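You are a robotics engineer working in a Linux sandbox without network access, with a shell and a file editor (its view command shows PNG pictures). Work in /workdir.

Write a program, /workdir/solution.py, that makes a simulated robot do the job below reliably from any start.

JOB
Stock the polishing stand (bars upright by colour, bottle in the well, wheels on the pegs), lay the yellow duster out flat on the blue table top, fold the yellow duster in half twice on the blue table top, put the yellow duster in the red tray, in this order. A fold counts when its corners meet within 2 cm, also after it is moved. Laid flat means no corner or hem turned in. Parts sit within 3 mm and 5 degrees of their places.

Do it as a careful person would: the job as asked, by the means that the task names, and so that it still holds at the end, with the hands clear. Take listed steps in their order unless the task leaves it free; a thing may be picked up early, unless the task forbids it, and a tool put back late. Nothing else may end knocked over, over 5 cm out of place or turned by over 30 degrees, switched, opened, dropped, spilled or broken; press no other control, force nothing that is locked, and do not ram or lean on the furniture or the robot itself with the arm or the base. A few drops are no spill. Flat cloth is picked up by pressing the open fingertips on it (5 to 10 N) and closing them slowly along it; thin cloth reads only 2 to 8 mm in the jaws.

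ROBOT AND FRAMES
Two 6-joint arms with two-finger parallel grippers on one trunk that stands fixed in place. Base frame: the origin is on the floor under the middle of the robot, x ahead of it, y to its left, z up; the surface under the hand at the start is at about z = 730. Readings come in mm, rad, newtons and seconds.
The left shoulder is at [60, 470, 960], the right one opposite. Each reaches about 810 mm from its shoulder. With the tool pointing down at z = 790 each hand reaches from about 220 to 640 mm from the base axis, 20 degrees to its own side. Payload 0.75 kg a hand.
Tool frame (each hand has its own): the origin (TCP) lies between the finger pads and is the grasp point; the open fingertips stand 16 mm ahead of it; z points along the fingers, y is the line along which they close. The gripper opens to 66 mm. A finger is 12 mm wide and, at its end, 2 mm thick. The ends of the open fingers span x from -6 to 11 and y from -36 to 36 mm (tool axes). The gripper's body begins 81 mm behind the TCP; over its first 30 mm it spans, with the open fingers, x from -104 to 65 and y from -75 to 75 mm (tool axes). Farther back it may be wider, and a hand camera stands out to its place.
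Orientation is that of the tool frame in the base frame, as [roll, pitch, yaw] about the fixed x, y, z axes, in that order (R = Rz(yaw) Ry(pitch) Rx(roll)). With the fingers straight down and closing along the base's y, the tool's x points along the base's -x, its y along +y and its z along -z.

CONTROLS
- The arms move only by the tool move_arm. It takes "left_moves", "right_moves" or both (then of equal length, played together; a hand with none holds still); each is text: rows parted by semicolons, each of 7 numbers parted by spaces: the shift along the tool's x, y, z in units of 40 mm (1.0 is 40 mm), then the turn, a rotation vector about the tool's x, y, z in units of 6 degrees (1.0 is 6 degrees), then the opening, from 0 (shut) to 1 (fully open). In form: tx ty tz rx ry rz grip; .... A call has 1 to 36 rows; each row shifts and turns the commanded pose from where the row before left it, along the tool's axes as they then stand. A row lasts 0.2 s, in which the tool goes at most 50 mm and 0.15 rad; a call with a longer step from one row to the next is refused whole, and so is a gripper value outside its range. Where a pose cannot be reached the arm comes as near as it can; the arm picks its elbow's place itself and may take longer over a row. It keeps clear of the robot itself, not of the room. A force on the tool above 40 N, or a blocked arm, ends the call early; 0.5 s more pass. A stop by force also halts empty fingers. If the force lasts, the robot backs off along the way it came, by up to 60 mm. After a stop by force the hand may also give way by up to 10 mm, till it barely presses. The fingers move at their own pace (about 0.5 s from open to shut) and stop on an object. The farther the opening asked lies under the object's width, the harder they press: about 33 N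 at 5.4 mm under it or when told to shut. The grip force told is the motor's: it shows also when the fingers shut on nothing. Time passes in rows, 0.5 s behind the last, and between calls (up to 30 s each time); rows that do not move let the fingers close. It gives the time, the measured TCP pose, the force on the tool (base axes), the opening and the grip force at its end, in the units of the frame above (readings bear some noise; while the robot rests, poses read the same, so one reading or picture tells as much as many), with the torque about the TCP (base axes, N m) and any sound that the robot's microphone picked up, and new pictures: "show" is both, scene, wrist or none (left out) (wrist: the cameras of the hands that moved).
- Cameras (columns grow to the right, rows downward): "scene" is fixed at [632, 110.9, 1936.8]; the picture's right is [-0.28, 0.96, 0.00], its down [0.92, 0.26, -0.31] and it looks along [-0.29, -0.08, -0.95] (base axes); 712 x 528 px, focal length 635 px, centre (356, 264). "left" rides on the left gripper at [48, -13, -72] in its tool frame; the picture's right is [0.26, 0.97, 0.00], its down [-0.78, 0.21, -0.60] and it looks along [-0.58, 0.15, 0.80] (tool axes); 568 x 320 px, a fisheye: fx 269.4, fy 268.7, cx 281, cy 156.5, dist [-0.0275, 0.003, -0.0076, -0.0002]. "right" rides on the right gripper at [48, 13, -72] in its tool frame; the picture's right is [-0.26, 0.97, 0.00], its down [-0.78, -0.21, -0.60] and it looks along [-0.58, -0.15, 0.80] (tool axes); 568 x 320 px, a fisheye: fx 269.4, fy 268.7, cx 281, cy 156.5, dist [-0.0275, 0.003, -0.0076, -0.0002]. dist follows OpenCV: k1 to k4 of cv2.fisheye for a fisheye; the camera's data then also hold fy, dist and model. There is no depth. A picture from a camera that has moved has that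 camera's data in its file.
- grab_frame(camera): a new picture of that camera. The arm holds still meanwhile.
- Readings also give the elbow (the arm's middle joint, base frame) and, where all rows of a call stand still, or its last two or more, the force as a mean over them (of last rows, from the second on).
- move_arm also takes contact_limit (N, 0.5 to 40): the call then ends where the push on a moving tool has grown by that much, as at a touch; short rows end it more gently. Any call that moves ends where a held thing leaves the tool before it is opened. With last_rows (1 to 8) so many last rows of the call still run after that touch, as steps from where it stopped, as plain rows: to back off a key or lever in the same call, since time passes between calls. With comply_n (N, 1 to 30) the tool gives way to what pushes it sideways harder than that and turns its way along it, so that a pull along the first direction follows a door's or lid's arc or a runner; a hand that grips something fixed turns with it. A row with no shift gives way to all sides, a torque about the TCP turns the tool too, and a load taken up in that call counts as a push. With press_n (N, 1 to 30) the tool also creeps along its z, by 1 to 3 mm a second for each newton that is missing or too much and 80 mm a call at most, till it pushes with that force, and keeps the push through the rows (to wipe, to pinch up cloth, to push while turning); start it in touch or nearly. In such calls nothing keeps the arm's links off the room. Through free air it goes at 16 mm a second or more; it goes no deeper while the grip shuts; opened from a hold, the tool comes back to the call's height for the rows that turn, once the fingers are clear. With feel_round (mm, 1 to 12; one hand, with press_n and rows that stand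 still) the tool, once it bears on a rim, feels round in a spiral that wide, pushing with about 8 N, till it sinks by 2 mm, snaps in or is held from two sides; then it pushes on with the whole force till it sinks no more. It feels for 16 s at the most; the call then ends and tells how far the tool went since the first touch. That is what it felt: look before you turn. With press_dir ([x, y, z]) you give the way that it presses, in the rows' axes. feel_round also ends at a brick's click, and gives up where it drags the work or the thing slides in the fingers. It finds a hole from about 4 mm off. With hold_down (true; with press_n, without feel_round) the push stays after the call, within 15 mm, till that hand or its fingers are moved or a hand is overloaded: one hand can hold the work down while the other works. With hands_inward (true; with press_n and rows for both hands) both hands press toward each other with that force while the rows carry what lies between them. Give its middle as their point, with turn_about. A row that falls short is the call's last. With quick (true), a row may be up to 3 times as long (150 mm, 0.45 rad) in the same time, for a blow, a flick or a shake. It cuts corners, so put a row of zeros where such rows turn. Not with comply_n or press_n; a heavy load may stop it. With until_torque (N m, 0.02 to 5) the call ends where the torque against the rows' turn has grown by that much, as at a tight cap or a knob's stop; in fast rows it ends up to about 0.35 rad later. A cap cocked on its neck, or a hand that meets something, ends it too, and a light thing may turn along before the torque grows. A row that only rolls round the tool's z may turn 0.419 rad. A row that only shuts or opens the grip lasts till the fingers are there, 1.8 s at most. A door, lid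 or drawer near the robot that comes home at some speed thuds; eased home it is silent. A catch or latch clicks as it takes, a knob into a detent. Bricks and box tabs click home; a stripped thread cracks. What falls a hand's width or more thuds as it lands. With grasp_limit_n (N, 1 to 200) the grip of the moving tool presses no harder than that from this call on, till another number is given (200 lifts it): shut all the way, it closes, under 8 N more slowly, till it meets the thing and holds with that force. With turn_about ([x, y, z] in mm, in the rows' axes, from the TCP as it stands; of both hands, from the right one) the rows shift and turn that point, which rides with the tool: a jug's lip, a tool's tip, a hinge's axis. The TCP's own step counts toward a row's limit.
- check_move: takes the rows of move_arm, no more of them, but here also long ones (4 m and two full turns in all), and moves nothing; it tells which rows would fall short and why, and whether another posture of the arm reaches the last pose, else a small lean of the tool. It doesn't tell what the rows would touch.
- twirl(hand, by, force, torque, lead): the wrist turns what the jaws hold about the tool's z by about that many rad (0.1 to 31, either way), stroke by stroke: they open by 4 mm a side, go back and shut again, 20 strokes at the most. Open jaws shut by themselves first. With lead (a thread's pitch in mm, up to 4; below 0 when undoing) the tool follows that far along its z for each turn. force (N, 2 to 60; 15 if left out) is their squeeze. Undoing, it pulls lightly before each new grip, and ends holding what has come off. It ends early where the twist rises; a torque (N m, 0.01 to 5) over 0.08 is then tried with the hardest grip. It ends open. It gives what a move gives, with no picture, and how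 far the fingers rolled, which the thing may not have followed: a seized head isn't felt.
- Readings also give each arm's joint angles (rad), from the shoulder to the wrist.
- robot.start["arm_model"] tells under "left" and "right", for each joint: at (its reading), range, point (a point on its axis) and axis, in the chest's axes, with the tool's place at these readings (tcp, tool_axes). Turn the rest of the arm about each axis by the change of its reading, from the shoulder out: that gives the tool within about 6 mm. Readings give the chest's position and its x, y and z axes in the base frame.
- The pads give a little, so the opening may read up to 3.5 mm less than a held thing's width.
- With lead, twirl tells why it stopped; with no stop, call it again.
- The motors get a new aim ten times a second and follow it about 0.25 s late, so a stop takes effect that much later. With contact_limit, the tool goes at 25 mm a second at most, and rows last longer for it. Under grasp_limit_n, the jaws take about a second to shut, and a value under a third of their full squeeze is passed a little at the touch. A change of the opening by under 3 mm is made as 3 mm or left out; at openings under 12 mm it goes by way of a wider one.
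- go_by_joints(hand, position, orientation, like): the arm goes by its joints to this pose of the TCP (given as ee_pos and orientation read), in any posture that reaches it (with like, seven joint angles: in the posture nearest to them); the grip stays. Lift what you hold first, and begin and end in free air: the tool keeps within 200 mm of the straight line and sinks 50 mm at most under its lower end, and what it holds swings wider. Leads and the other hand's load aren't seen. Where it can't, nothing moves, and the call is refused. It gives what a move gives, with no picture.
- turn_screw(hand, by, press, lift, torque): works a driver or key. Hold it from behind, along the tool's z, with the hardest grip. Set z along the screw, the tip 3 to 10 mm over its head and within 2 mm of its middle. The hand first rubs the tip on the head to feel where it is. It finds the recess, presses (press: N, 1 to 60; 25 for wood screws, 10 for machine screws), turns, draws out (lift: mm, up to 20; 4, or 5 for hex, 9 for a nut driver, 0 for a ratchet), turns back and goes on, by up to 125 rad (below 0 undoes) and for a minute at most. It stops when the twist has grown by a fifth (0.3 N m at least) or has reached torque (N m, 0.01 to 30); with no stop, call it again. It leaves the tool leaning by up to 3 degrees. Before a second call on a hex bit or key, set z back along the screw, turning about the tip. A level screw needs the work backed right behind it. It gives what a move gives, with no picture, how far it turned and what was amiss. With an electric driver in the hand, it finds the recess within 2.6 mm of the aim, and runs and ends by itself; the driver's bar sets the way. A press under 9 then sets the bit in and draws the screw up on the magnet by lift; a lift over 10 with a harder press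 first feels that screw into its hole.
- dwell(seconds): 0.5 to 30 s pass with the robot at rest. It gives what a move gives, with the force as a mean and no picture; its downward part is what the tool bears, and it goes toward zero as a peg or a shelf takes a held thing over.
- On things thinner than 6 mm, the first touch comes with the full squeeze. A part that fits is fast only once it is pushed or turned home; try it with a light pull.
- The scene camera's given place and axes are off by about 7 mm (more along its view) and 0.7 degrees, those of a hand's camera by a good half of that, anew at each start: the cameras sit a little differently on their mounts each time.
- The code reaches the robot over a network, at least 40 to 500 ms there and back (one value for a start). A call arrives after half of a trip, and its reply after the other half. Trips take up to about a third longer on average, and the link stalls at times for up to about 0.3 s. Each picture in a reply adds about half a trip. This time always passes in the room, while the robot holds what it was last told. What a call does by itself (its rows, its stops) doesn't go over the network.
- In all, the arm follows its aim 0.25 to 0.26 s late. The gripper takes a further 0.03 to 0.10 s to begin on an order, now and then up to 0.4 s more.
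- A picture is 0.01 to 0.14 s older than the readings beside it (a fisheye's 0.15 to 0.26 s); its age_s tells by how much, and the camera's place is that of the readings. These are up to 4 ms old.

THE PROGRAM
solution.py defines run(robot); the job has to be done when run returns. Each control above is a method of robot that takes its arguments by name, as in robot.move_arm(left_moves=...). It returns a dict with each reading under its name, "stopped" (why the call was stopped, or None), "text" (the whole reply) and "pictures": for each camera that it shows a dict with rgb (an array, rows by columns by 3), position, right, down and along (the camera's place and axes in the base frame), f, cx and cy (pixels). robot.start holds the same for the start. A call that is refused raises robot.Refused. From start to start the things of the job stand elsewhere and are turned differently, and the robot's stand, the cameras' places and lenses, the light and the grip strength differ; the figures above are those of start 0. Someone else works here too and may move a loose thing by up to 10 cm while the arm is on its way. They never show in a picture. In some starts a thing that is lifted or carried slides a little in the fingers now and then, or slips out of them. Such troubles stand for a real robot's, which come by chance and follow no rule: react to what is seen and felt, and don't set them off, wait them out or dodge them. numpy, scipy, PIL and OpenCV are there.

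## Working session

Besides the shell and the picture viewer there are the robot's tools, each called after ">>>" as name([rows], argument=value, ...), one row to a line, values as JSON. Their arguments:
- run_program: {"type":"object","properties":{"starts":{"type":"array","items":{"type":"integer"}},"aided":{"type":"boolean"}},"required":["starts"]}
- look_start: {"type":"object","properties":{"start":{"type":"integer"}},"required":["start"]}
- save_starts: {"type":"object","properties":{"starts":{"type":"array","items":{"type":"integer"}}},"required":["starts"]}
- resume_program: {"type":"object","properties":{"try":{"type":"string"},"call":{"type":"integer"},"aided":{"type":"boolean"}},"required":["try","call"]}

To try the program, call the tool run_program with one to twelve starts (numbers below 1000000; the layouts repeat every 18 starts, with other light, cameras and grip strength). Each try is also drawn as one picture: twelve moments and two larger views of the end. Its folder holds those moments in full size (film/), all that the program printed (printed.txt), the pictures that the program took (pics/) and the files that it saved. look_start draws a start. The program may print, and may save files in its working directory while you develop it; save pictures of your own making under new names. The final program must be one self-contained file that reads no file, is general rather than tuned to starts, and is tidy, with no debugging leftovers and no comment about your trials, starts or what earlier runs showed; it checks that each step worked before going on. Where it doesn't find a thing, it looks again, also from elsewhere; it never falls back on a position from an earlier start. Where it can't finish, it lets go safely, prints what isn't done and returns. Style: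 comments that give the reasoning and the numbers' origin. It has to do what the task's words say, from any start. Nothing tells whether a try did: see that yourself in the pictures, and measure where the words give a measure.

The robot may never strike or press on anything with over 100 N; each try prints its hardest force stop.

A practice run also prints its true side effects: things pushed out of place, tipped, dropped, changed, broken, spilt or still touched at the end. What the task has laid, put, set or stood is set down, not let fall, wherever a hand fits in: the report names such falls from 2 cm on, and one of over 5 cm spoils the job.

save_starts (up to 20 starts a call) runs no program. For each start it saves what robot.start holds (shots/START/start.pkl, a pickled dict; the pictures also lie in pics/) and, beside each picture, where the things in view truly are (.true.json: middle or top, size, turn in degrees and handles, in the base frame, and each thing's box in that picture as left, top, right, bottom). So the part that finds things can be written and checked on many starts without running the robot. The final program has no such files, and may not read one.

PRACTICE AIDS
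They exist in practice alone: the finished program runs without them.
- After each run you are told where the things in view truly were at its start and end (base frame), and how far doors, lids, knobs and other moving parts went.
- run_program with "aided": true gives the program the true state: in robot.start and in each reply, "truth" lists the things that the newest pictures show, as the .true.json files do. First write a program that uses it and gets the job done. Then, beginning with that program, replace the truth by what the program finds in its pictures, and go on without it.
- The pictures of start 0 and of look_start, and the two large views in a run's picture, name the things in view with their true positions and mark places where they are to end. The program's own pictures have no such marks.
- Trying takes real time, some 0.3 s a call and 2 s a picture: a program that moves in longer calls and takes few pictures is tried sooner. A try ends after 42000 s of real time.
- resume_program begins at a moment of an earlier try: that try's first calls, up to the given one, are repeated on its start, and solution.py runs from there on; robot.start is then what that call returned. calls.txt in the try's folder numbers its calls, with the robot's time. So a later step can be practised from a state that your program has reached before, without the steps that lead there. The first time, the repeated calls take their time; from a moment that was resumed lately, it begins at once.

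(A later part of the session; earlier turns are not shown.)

```bash
cd /workdir && cat > dev/fq.sh <<'EOF'
#!/bin/sh
# compact fold log of a run
cd /workdir; for d in runs/$1_start*; do echo "## ${d#*start}"; grep -E '\] (= |LOST (fold|into)|FLAT|Trace|SURVEY|held [0-9.]+( \[|$))' $d/out.txt | sed -E 's/ [0-9]+s [0-9]+w\]//; s/^\[//; s/, /,/g; s/fold_across/F1/; s/fold_along/F2/; s/into_tray/TR/; s/unpatted/un/; s/ fill 0?/ /; s/short /s/; s/(held [0-9.]+).*/\1/; s/\. +/ /g;s/\.\]/]/' | grep -v SURVEY | awk '/FLAT|held/{printf "%s ", $0; next}{print}'; done
EOF
chmod +x dev/fq.sh; dev/fq.sh 124
```

```text
## 58
238 FLAT 254 = F1 [[69,147,6],[70,-146,1],[59,-148,1],[59,148,1]] top 16 GAP [(11,11),(11,10)] [147 296] s4 .997 -7 True
276 held 3.40 283 = un [[75,-63,3],[64,-64,9],[65,-79,10],[31,-73,1]] top 39 GAP [45 45] [150 158] s20 .974 -12 None
289 = F2 [[75,-63,3],[63,-64,8],[65,-79,10],[31,-73,1]] top 36 GAP [45 45] [150 158] s21 .976 -11 False
373 FLAT 389 = F1 [[66,-150,5],[58,-145,4],[63,150,3],[59,142,5]] top 18 GAP [(9,9),(10,9)] [147 295] s11 .993 -8 True
411 held 4.70 418 = un [[58,-77,6],[51,-77,3],[73,-49,1],[76,-26,14]] top 40 GAP [58 57] [154 154] s27 .922 -25 None
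424 = F2 [[58,-77,5],[51,-77,3],[75,-49,1],[76,-26,14]] top 35 GAP [58 57] [155 154] s28 .909 -26 False
656 FLAT 672 = F1 [[55,144,28],[58,-141,21],[64,-150,5],[46,137,11]] top 28 GAP [(20,11),(20,11)] [147 293] s14 .991 -9 True
694 held 3.40 701 = un [[82,-43,1],[60,-66,28],[62,-91,1],[67,-56,1]] top 31 GAP [52 52] [145 158] s26 1.017 -13 None
707 = F2 [[84,-41,1],[61,-65,28],[65,-89,1],[69,-54,1]] top 28 GAP [52 52] [143 159] s27 1.029 -15 False
931 FLAT 947 = F1 [[59,149,9],[64,134,24],[65,-148,2],[56,-146,1]] top 27 GAP [(22,16),(10,10)] [149 294] s11 .988 -10 True
969 held 4.00 976 = un [[41,-52,1],[10,7,1],[68,-60,1],[-14,-54,1]] top 26 GAP [89 89] [137 151] s17 .961 -8 None
982 = F2 [[41,-52,1],[10,7,1],[68,-60,1],[-13,-54,1]] top 25 GAP [89 89] [138 150] s16 .964 -8 True
994 held 8.10 999 = TR [[40,-54,6],[57,-34,5],[72,-57,5],[5,-96,10]] top 32 GAP [81 81] [141 155] s56 .978 -1 False
## 59
359 FLAT 375 = F1 [[72,139,11],[62,142,9],[59,-155,4],[68,-151,2]] top 17 GAP [(10,9),(10,9)] [145 294] s6 .992 -5 True
397 held 3.50 404 = un [[51,-72,3],[46,-76,6],[67,-76,3],[68,-71,3]] top 40 GAP [24 23] [137 143] s18 .980 -5 None
410 = F2 [[49,-75,3],[45,-80,6],[67,-78,3],[69,-73,2]] top 28 GAP [26 25] [138 149] s17 .976 -5 True
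422 held 4.10 427 = TR [[46,-80,7],[44,-83,8],[66,-81,5],[73,-75,5]] top 41 GAP [30 30] [138 149] s17 .986 1 True
661 FLAT 677 = F1 [[69,-149,16],[56,-146,14],[69,144,6],[66,128,20]] top 20 GAP [(13,13),(22,17)] [144 293] s4 .992 -6 True
699 held 3.50 706 = un [[75,-71,22],[62,-77,18],[67,-42,1],[70,-36,5]] top 30 GAP [44 43] [144 146] s8 .997 -19 None
712 = F2 [[75,-71,22],[62,-77,18],[67,-42,1],[70,-36,5]] top 30 GAP [44 43] [144 146] s8 .997 -19 True
724 held 3.20 729 = TR [[76,-75,16],[65,-80,20],[73,-84,7],[81,-70,5]] top 29 GAP [24 18] [146 149] s8 .996 -5 True
797 FLAT 813 = F1 [[85,135,1],[64,-153,10],[55,-144,8],[33,144,2]] top 18 GAP [(13,13),(52,52)] [157 291] s5 .973 -6 False
## 60
294 FLAT 310 = F1 [[58,-147,1],[55,143,14],[54,150,4],[53,-140,1]] top 17 GAP [(12,7),(9,9)] [149 295] s9 .993 -8 True
332 held 3.40 339 = un [[58,-73,1],[33,-51,1],[50,-71,1],[52,-73,2]] top 31 GAP [33 33] [146 151] s7 .993 -6 None
345 = F2 [[58,-73,1],[34,-51,1],[51,-71,1],[52,-73,2]] top 32 GAP [33 33] [146 151] s7 .993 -6 True
359 held 3.10 364 = TR [[59,-72,5],[46,-69,5],[49,-73,6],[51,-72,6]] top 26 GAP [14 14] [148 150] s10 1.010 -4 True
## 63
252 FLAT 268 = F1 [[63,149,4],[69,132,24],[72,-149,10],[61,-144,10]] top 24 GAP [(27,18),(12,12)] [149 295] s10 .990 -7 True
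290 held 4.60 297 = un [[70,-78,1],[52,-25,1],[43,-60,7],[48,-83,14]] top 46 GAP [59 58] [138 171] s38 .896 -7 None
303 = F2 [[70,-79,1],[53,-26,1],[43,-60,8],[48,-83,14]] top 46 GAP [59 57] [139 171] s34 .907 -7 False
558 FLAT 574 = F1 [[64,-150,1],[41,129,1],[72,148,17],[72,-147,1]] top 18 GAP [(40,36),(8,8)] [148 298] s6 .995 -6 True
596 held 3.50 603 = un [[52,-82,2],[43,-52,11],[78,-58,3],[54,-73,14]] top 39 GAP [37 36] [152 156] s30 .972 -6 None
609 = F2 [[51,-82,2],[43,-52,11],[78,-59,3],[54,-74,14]] top 41 GAP [37 36] [154 156] s30 .961 -5 False
879 FLAT 895 = F1 [[60,150,1],[59,123,30],[72,-147,17],[64,-147,3]] top 30 GAP [(39,26),(16,8)] [148 296] s11 .990 -8 True
917 held 3.80 924 = un [[64,-78,12],[46,-25,1],[70,-63,20],[61,-84,12]] top 46 GAP [62 61] [134 163] s15 .938 -5 None
930 = F2 [[64,-78,12],[45,-25,1],[68,-62,20],[60,-84,12]] top 43 GAP [62 61] [133 163] s15 .941 -6 False
## 64
255 FLAT 271 = F1 [[69,-147,1],[65,150,1],[69,152,2],[68,-142,3]] top 14 GAP [(5,4),(5,5)] [150 296] s3 .995 -8 True
293 held 3.60 300 = un [[56,-81,11],[55,-76,7],[75,-49,1],[64,-67,4]] top 22 GAP [38 37] [146 150] s17 1.004 -12 None
306 = F2 [[56,-81,12],[55,-76,7],[75,-49,1],[64,-67,4]] top 22 GAP [38 37] [146 150] s17 1.004 -12 True
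318 held 4.20 323 = TR [[63,-80,14],[60,-77,10],[74,-59,5],[69,-66,11]] top 24 GAP [26 24] [147 150] s11 1.004 -1 True
668 FLAT 684 = F1 [[63,151,1],[55,-142,14],[70,-144,19],[58,140,17]] top 19 GAP [(15,15),(20,12)] [148 295] s5 .992 -8 True
706 held 7.50 713 = un [[-41,-23,1],[39,-83,24],[68,-31,10],[-18,-48,6]] top 51 GAP [109 109] [137 172] s37 .917 -18 None
719 = F2 [[-40,-24,1],[40,-83,24],[68,-31,13],[-18,-47,6]] top 50 GAP [109 109] [137 172] s35 .920 -18 False
857 FLAT 873 = F1 [[68,153,11],[49,-134,25],[64,-147,8],[57,146,12]] top 25 GAP [(26,20),(13,13)] [146 295] s4 .995 -8 True
895 held 3.00 902 = un [[53,-67,2],[58,-55,27],[74,-73,12],[31,-67,1]] top 27 GAP [45 43] [149 152] s12 .989 -6 None
908 = F2 [[53,-67,2],[58,-55,27],[74,-73,12],[31,-67,1]] top 27 GAP [45 43] [149 152] s11 .990 -6 True
921 held 8.40 926 = TR [[56,-71,6],[65,-43,29],[73,-75,18],[44,-83,5]] top 31 GAP [51 45] [154 153] s19 .992 -1 False
## 65
246 FLAT 262 = F1 [[71,-141,7],[69,148,9],[63,152,1],[66,-140,4]] top 15 GAP [(11,8),(5,4)] [148 294] s5 .999 -6 True
284 held 2.90 291 = un [[70,-62,11],[75,-55,1],[70,-70,2],[54,-79,10]] top 22 GAP [33 32] [150 154] s18 .996 -16 None
297 = F2 [[70,-62,11],[75,-55,1],[70,-70,2],[54,-79,10]] top 22 GAP [33 32] [150 154] s18 .996 -16 False
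804 FLAT 820 = F1 [[68,-141,15],[55,126,27],[55,150,11],[64,-134,10]] top 27 GAP [(29,24),(9,8)] [147 294] s12 .985 -6 True
842 held 7.80 849 = un [[63,-19,27],[41,30,5],[-44,30,1],[-21,-121,12]] top 51 GAP [(58,54),(84,84)] [118 232] s68 .911 -14 None
855 = F2 [[62,-25,24],[44,25,4],[-40,34,2],[-33,-119,12]] top 50 GAP [120 118] [125 228] s35 .874 -8 False
896 FLAT 912 = F1 [[64,-145,3],[43,131,7],[67,149,15],[63,-138,10]] top 17 GAP [(31,30),(10,7)] [147 292] s4 .992 -7 True
934 held 2.90 941 = un [[59,-78,27],[48,-47,4],[73,-46,1],[51,-58,34]] top 34 GAP [43 34] [140 158] s21 .973 -12 None
947 = F2 [[59,-77,27],[48,-48,4],[73,-46,1],[51,-57,34]] top 34 GAP [42 34] [140 158] s22 .972 -12 False
## 66
275 FLAT 291 = F1 [[73,-149,1],[75,146,6],[63,142,13],[66,-149,1]] top 15 GAP [(15,13),(7,7)] [143 296] s5 .995 -9 True
313 held 4.60 320 = un [[78,-74,7],[49,11,1],[47,-29,9],[64,-73,1]] top 25 GAP [90 90] [150 147] s13 1.006 -1 None
326 = F2 [[78,-75,7],[50,11,1],[48,-29,9],[63,-73,1]] top 23 GAP [90 90] [151 147] s13 1.001 -1 True
339 held 3.50 344 = TR [[85,-68,5],[70,-72,5],[65,-73,6],[67,-75,7]] top 26 GAP [20 20] [149 152] s18 1.010 -2 False
441 FLAT 457 = F1 [[75,-151,6],[66,-142,1],[66,147,9],[78,145,6]] top 19 GAP [(14,14),(12,12)] [143 295] s3 .999 -9 True
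479 held 5.00 486 = un [[84,-74,3],[29,-70,8],[65,-64,1],[76,-36,1]] top 44 GAP [59 59] [151 140] s19 .974 -9 None
492 = F2 [[80,-73,2],[25,-74,8],[62,-68,1],[74,-42,1]] top 41 GAP [59 58] [150 141] s29 .983 -7 False
552 FLAT 568 = F1 [[71,-148,10],[67,-144,1],[71,148,9],[75,136,23]] top 23 GAP [(11,6),(19,13)] [145 292] s7 1.000 -9 True
590 held 3.00 597 = un [[76,-58,22],[61,-83,6],[80,-71,6],[66,-31,1]] top 26 GAP [52 52] [142 162] s19 .970 -11 None
603 = F2 [[76,-59,22],[61,-83,6],[80,-71,6],[66,-31,1]] top 23 GAP [52 52] [142 162] s19 .970 -11 False
## 67
397 FLAT 413 = F1 [[73,149,1],[67,-131,3],[69,-148,3],[67,150,2]] top 15 GAP [(17,17),(6,6)] [148 295] s7 .994 -7 True
435 held 2.90 442 = un [[76,-55,5],[71,-54,7],[72,-75,7],[44,-68,1]] top 30 GAP [35 35] [146 149] s15 1.000 -5 None
448 = F2 [[76,-55,5],[71,-54,7],[72,-75,7],[44,-69,1]] top 30 GAP [35 35] [147 149] s14 1.000 -5 True
460 held 3.20 465 = TR [[75,-59,6],[71,-51,12],[71,-74,13],[55,-82,5]] top 27 GAP [36 35] [146 154] s15 .991 -2 True
## 68
632 FLAT 648 = F1 [[61,-152,14],[44,-113,6],[58,158,6],[67,131,6]] top 28 GAP [(43,43),(28,28)] [146 300] s13 .967 -12 True
670 held 3.10 677 = un [[69,-61,13],[52,-33,19],[5,-69,9],[18,-40,1]] top 32 GAP [65 64] [135 157] s29 .946 -13 None
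683 = F2 [[68,-64,13],[52,-34,19],[3,-69,9],[17,-41,1]] top 26 GAP [65 64] [134 156] s29 .960 -11 False
904 FLAT 920 = F1 [[71,150,8],[63,-134,10],[60,-147,9],[45,134,8]] top 18 GAP [(14,14),(31,31)] [150 295] s5 .982 -8 True
942 held 2.10 949 = un [[45,-30,1],[52,-36,16],[52,-96,10],[-6,61,4]] top 55 GAP [114 113] [117 189] s22 .965 -12 None
955 = F2 [[47,-33,1],[57,-30,15],[55,-94,10],[-2,58,2]] top 45 GAP [107 106] [119 187] s21 .949 -11 False
## 69
258 FLAT 274 = F1 [[57,-148,7],[63,-148,9],[70,147,1],[59,143,1]] top 16 GAP [(6,6),(12,12)] [147 296] s5 .997 -6 True
296 held 6.10 303 = un [[59,-66,6],[63,-58,6],[50,-66,1],[51,-65,2]] top 42 GAP [16 15] [138 138] s21 .981 -8 None
309 = F2 [[60,-71,7],[65,-61,5],[52,-70,1],[54,-70,2]] top 28 GAP [17 16] [140 147] s18 .945 -12 False
639 FLAT 655 = F1 [[68,148,5],[60,-143,20],[57,-150,5],[44,130,1]] top 20 GAP [(17,7),(29,29)] [147 295] s13 .988 -6 True
677 held 7.80 684 = un [[69,-58,1],[45,-59,12],[55,-75,25],[52,-61,13]] top 33 GAP [33 24] [147 153] s18 .975 -5 None
690 = F2 [[69,-58,1],[45,-60,13],[55,-76,25],[52,-61,13]] top 33 GAP [33 24] [148 153] s17 .975 -5 True
702 held 3.20 707 = TR [[76,-65,5],[59,-62,25],[60,-73,26],[59,-63,17]] top 30 GAP [27 17] [149 149] s13 .991 2 True
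## 71
440 FLAT 446 LOST F1 ['fold_across']
448 = F1 [[-146,148,6],[135,146,2],[140,-142,1],[-144,-140,3]] top 15 GAP [] [289 291] s7 .989 2 False
464 = F1 [[59,153,3],[63,146,10],[67,-146,5],[63,-143,4]] top 18 GAP [(10,8),(5,5)] [148 298] s9 .994 -7 True
486 held 4.30 493 = un [[45,-75,5],[53,-49,9],[63,-56,2],[49,-79,5]] top 34 GAP [31 31] [140 161] s25 .892 -5 None
499 = F2 [[45,-75,5],[53,-50,9],[63,-56,2],[48,-80,5]] top 30 GAP [30 30] [141 163] s29 .892 -6 False
581 FLAT 587 LOST F1 ['fold_across']
589 = F1 [[-147,150,9],[128,140,2],[141,-143,1],[-143,-142,1]] top 12 GAP [] [288 292] s7 .986 4 False
595 LOST F1 ['fold_across']
597 = F1 [[-145,150,9],[130,137,3],[141,-142,1],[-142,-142,1]] top 12 GAP [] [287 291] s7 .985 3 False
613 = F1 [[59,153,6],[62,138,10],[67,-147,2],[64,-144,1]] top 16 GAP [(17,16),(5,5)] [147 298] s9 .990 -6 True
635 held 3.70 642 = un [[72,-62,3],[65,-41,4],[60,-67,10],[58,-68,7]] top 38 GAP [27 27] [149 143] s15 .965 -9 None
648 = F2 [[70,-66,3],[64,-46,4],[59,-71,10],[57,-72,7]] top 32 GAP [27 27] [148 149] s13 .963 -8 True
660 held 4.30 665 = TR [[73,-66,17],[72,-53,9],[64,-67,23],[60,-72,18]] top 31 GAP [25 23] [155 149] s36 .945 -6 False
## 79
399 FLAT 415 = F1 [[50,155,6],[65,147,5],[69,-144,1],[63,-135,3]] top 17 GAP [(17,17),(10,10)] [150 298] s8 .994 -7 True
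437 held 3.60 444 = un [[37,-73,2],[43,-73,1],[78,-65,4],[70,-62,5]] top 25 GAP [42 42] [168 148] s28 .958 -9 None
450 = F2 [[37,-73,2],[43,-73,1],[78,-65,4],[71,-62,5]] top 24 GAP [42 42] [168 148] s27 .955 -9 False
664 FLAT 680 = F1 [[66,-142,3],[67,139,16],[57,153,1],[59,-139,6]] top 21 GAP [(23,17),(9,8)] [146 297] s8 1.001 -8 True
702 held 7.00 709 = un [[72,-56,3],[-9,-8,1],[56,-77,10],[67,-56,5]] top 23 GAP [96 95] [148 152] s21 .995 -15 None
715 = F2 [[72,-56,3],[-9,-8,1],[56,-78,10],[67,-56,5]] top 23 GAP [96 95] [148 152] s21 .995 -15 False
908 FLAT 924 = F1 [[50,-146,12],[61,-139,24],[60,152,22],[55,133,12]] top 24 GAP [(17,13),(22,20)] [143 298] s12 .989 -8 True
946 held 4.00 953 = un [[59,-70,16],[64,-59,24],[73,-50,1],[48,-68,4]] top 36 GAP [31 31] [144 150] s17 .983 -11 None
959 = F2 [[59,-71,16],[66,-57,25],[72,-51,1],[47,-69,4]] top 35 GAP [31 31] [144 151] s17 .982 -11 True
971 held 3.60 976 = TR [[53,-72,23],[59,-58,31],[70,-61,5],[45,-72,8]] top 31 GAP [31 27] [143 152] s11 .999 -1 True
```

```bash
cd /workdir
dev/fq.sh 109 | grep -v -E 'LOST|= TR' | cut -c1-150; cat sim/*.py | wc -l; ls sim
```

```text
## 48
342 FLAT 358 = F1 [[79,149,1],[80,144,22],[81,-150,9],[46,-115,1]] top 22 GAP [(22,5),(50,49)] [149 299] s8 .993 -6 True
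382 = F2 [[83,75,1],[84,69,18],[62,67,8],[1,-18,10]] top 32 GAP [105 105] [151 149] s12 .984 -11 True
765 FLAT 781 = F1 [[78,-148,9],[52,-127,1],[71,151,1],[80,134,10]] top 18 GAP [(35,34),(22,20)] [149 297] s11 .987 -9 True
805 = F2 [[77,65,20],[46,27,25],[74,80,1],[82,62,9]] top 34 GAP [65 60] [150 154] s15 .963 -13 True
## 49
246 FLAT 262 = F1 [[76,-148,3],[73,148,6],[65,151,5],[68,-146,2]] top 16 GAP [(9,9),(9,9)] [148 297] s5 .998 -7 True
286 = F2 [[66,61,12],[75,79,6],[66,82,5],[62,45,10]] top 25 GAP [38 38] [149 160] s10 .994 -8 False
580 FLAT 596 = F1 [[65,149,5],[70,133,6],[75,-147,1],[65,-143,1]] top 18 GAP [(17,17),(11,11)] [146 295] s7 .991 -7 True
620 = F2 [[66,77,4],[71,60,5],[65,74,22],[64,44,30]] top 30 GAP [42 32] [147 148] s15 .984 -5 True
## 50
396 FLAT 412 = F1 [[69,-144,8],[66,150,2],[53,151,11],[59,-141,7]] top 16 GAP [(15,12),(11,11)] [149 294] s5 .989 -10 True
436 = F2 [[66,59,20],[66,80,2],[53,82,11],[49,42,19]] top 39 GAP [45 42] [148 156] s15 .981 -11 True
## 51
298 FLAT 314 = F1 [[68,-151,4],[56,-147,4],[60,141,1],[61,143,2]] top 21 GAP [(13,13),(2,2)] [147 294] s7 .994 -7 True
338 = F2 [[71,35,23],[61,17,14],[56,84,1],[57,85,2]] top 48 GAP [70 69] [149 155] s16 .975 -10 True
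442 FLAT 458 = F1 [[60,145,1],[66,145,14],[69,-147,16],[53,-149,11]] top 16 GAP [(14,6),(17,16)] [149 295] s6 .991 -7 True
482 = F2 [[61,74,1],[68,73,15],[70,48,16],[54,39,18]] top 38 GAP [40 37] [149 150] s12 .990 -15 True
## 52
382 FLAT 398 = F1 [[68,145,7],[63,-143,7],[59,-145,6],[38,135,1]] top 16 GAP [(4,4),(32,31)] [148 295] s6 .994 -8 True
422 = F2 [[78,67,8],[58,56,16],[47,46,18],[46,60,1]] top 27 GAP [39 38] [158 150] s18 .981 -8 False
549 FLAT 565 = F1 [[66,149,8],[59,145,6],[58,-152,1],[64,-134,7]] top 24 GAP [(8,8),(20,19)] [147 299] s8 .991 -9 True
589 = F2 [[66,82,7],[59,77,5],[50,43,26],[57,41,17]] top 26 GAP [46 43] [149 163] s11 .993 -12 False
## 53
392 = F1 [[140,-146,10],[-144,-142,1],[-146,144,13],[133,145,11]] top 13 GAP [] [287 289] s8 .996 2 False
408 = F1 [[50,-157,10],[58,-136,13],[59,155,1],[68,132,22]] top 22 GAP [(22,21),(32,25)] [144 304] s15 .975 -7 False
647 = F1 [[-152,146,8],[-140,-142,7],[135,-143,14],[135,140,4]] top 14 GAP [] [278 291] s7 .997 2 False
665 FLAT 681 = F1 [[61,151,1],[67,-141,2],[67,-145,18],[69,142,6]] top 18 GAP [(16,4),(13,12)] [147 295] s8 .996 -6 True
705 = F2 [[60,79,1],[58,57,24],[59,78,16],[70,70,3]] top 42 GAP [32 22] [150 147] s8 .994 -4 True
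## 54
236 FLAT 252 = F1 [[72,-148,1],[71,149,1],[74,150,1],[74,-146,1]] top 14 GAP [(3,3),(4,4)] [150 298] s3 .996 -7 True
276 = F2 [[60,49,19],[72,78,1],[75,79,1],[65,54,20]] top 23 GAP [39 34] [149 159] s7 .997 -6 False
589 FLAT 605 = F1 [[67,-148,1],[68,144,1],[71,149,13],[70,-143,15]] top 16 GAP [(14,6),(15,6)] [148 298] s9 .992 -7 True
629 = F2 [[58,57,24],[68,71,1],[76,76,4],[66,69,7]] top 25 GAP [33 26] [148 150] s5 .999 -10 True
## 55
258 FLAT 274 = F1 [[44,-138,1],[62,148,4],[72,137,12],[49,-157,3]] top 19 GAP [(17,15),(19,19)] [147 302] s11 .970 -5 True
287 = F2 [[44,-139,1],[61,147,4],[71,136,12],[49,-157,3]] top 19 GAP [(17,15),(19,19)] [147 301] s12 .970 -5 False
300 = F2 [[44,-139,1],[61,147,4],[71,136,12],[49,-157,3]] top 19 GAP [(17,15),(19,19)] [147 301] s12 .970 -5 False
313 = F2 [[44,-139,1],[61,147,4],[71,136,12],[49,-157,3]] top 19 GAP [(17,15),(19,19)] [147 301] s12 .970 -5 False
326 = F2 [[44,-139,1],[61,147,4],[71,136,12],[49,-157,3]] top 19 GAP [(17,15),(19,19)] [147 301] s12 .970 -5 False
421 FLAT 437 = F1 [[63,142,18],[60,-141,7],[49,-153,1],[60,141,10]] top 20 GAP [(17,16),(9,3)] [147 297] s18 .986 -9 False
646 FLAT 662 = F1 [[59,145,4],[56,-137,4],[59,-147,29],[66,135,20]] top 29 GAP [(27,10),(20,13)] [145 298] s11 .995 -8 True
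686 = F2 [[58,80,4],[27,-2,43],[61,-2,35],[66,70,20]] top 43 GAP [95 87] [146 163] s12 .988 -14 False
816 FLAT 832 = F1 [[63,-156,1],[54,-139,1],[41,149,9],[49,123,1]] top 16 GAP [(19,19),(29,27)] [154 303] s19 .980 -8 False
## 56
505 FLAT 521 = F1 [[64,151,8],[71,144,17],[75,-147,12],[69,-144,6]] top 17 GAP [(13,10),(9,7)] [147 297] s5 .994 -8 True
545 = F2 [[68,76,6],[72,69,19],[57,65,33],[55,5,24]] top 33 GAP [74 71] [152 148] s9 .989 -7 True
687 FLAT 703 = F1 [[74,-139,19],[63,139,26],[60,151,3],[65,-145,1]] top 26 GAP [(26,12),(21,11)] [148 294] s13 .990 -10 True
727 = F2 [[59,55,13],[67,72,26],[64,84,3],[55,34,17]] top 31 GAP [53 51] [153 163] s13 .976 -12 False
## 57
372 FLAT 388 = F1 [[67,-148,6],[73,-143,7],[75,146,6],[69,145,4]] top 15 GAP [(9,9),(6,6)] [149 295] s6 .993 -7 True
412 = F2 [[59,57,18],[61,60,19],[76,75,5],[71,74,3]] top 22 GAP [28 25] [151 154] s5 1.000 -6 True
## 61
949 FLAT 965 = F1 [[91,-10,1],[76,-121,3],[41,89,36],[124,122,1]] top 50 GAP [116 112] [142 295] s12 .990 -7 True
989 = F2 [[91,-84,1],[76,-195,3],[41,14,36],[123,47,1]] top 50 GAP [116 112] [143 148] s12 .989 -7 True
1115 FLAT 1131 = F1 [[100,-10,1],[90,-121,3],[47,87,36],[128,123,1]] top 50 GAP [116 112] [137 296] s10 .996 -9 True
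1155 = F2 [[98,-88,1],[85,-199,3],[47,10,36],[129,44,1]] top 50 GAP [116 112] [137 162] s19 1.001 -8 False
## 62
300 FLAT 316 = F1 [[70,-148,7],[62,-145,6],[68,150,6],[74,146,8]] top 19 GAP [(8,8),(7,6)] [148 294] s6 .996 -5 True
340 = F2 [[65,62,5],[63,44,7],[71,81,6],[76,77,8]] top 26 GAP [38 38] [150 161] s8 .997 -6 False
436
MUJOCO_LOG.TXT
a.txt
an.py
b.txt
cl.py
cl_mj.py
e0.py
e1.py
e2.py
e3.py
e4.py
err1.txt
err2.txt
j1.log
j1.py
j2.log
j2.py
j3.log
j3.py
j4.log
j4.py
j5.log
j5.py
j5a.log
j6.log
j6.py
j7.log
j7.py
rig.py
st
sweep.py
```

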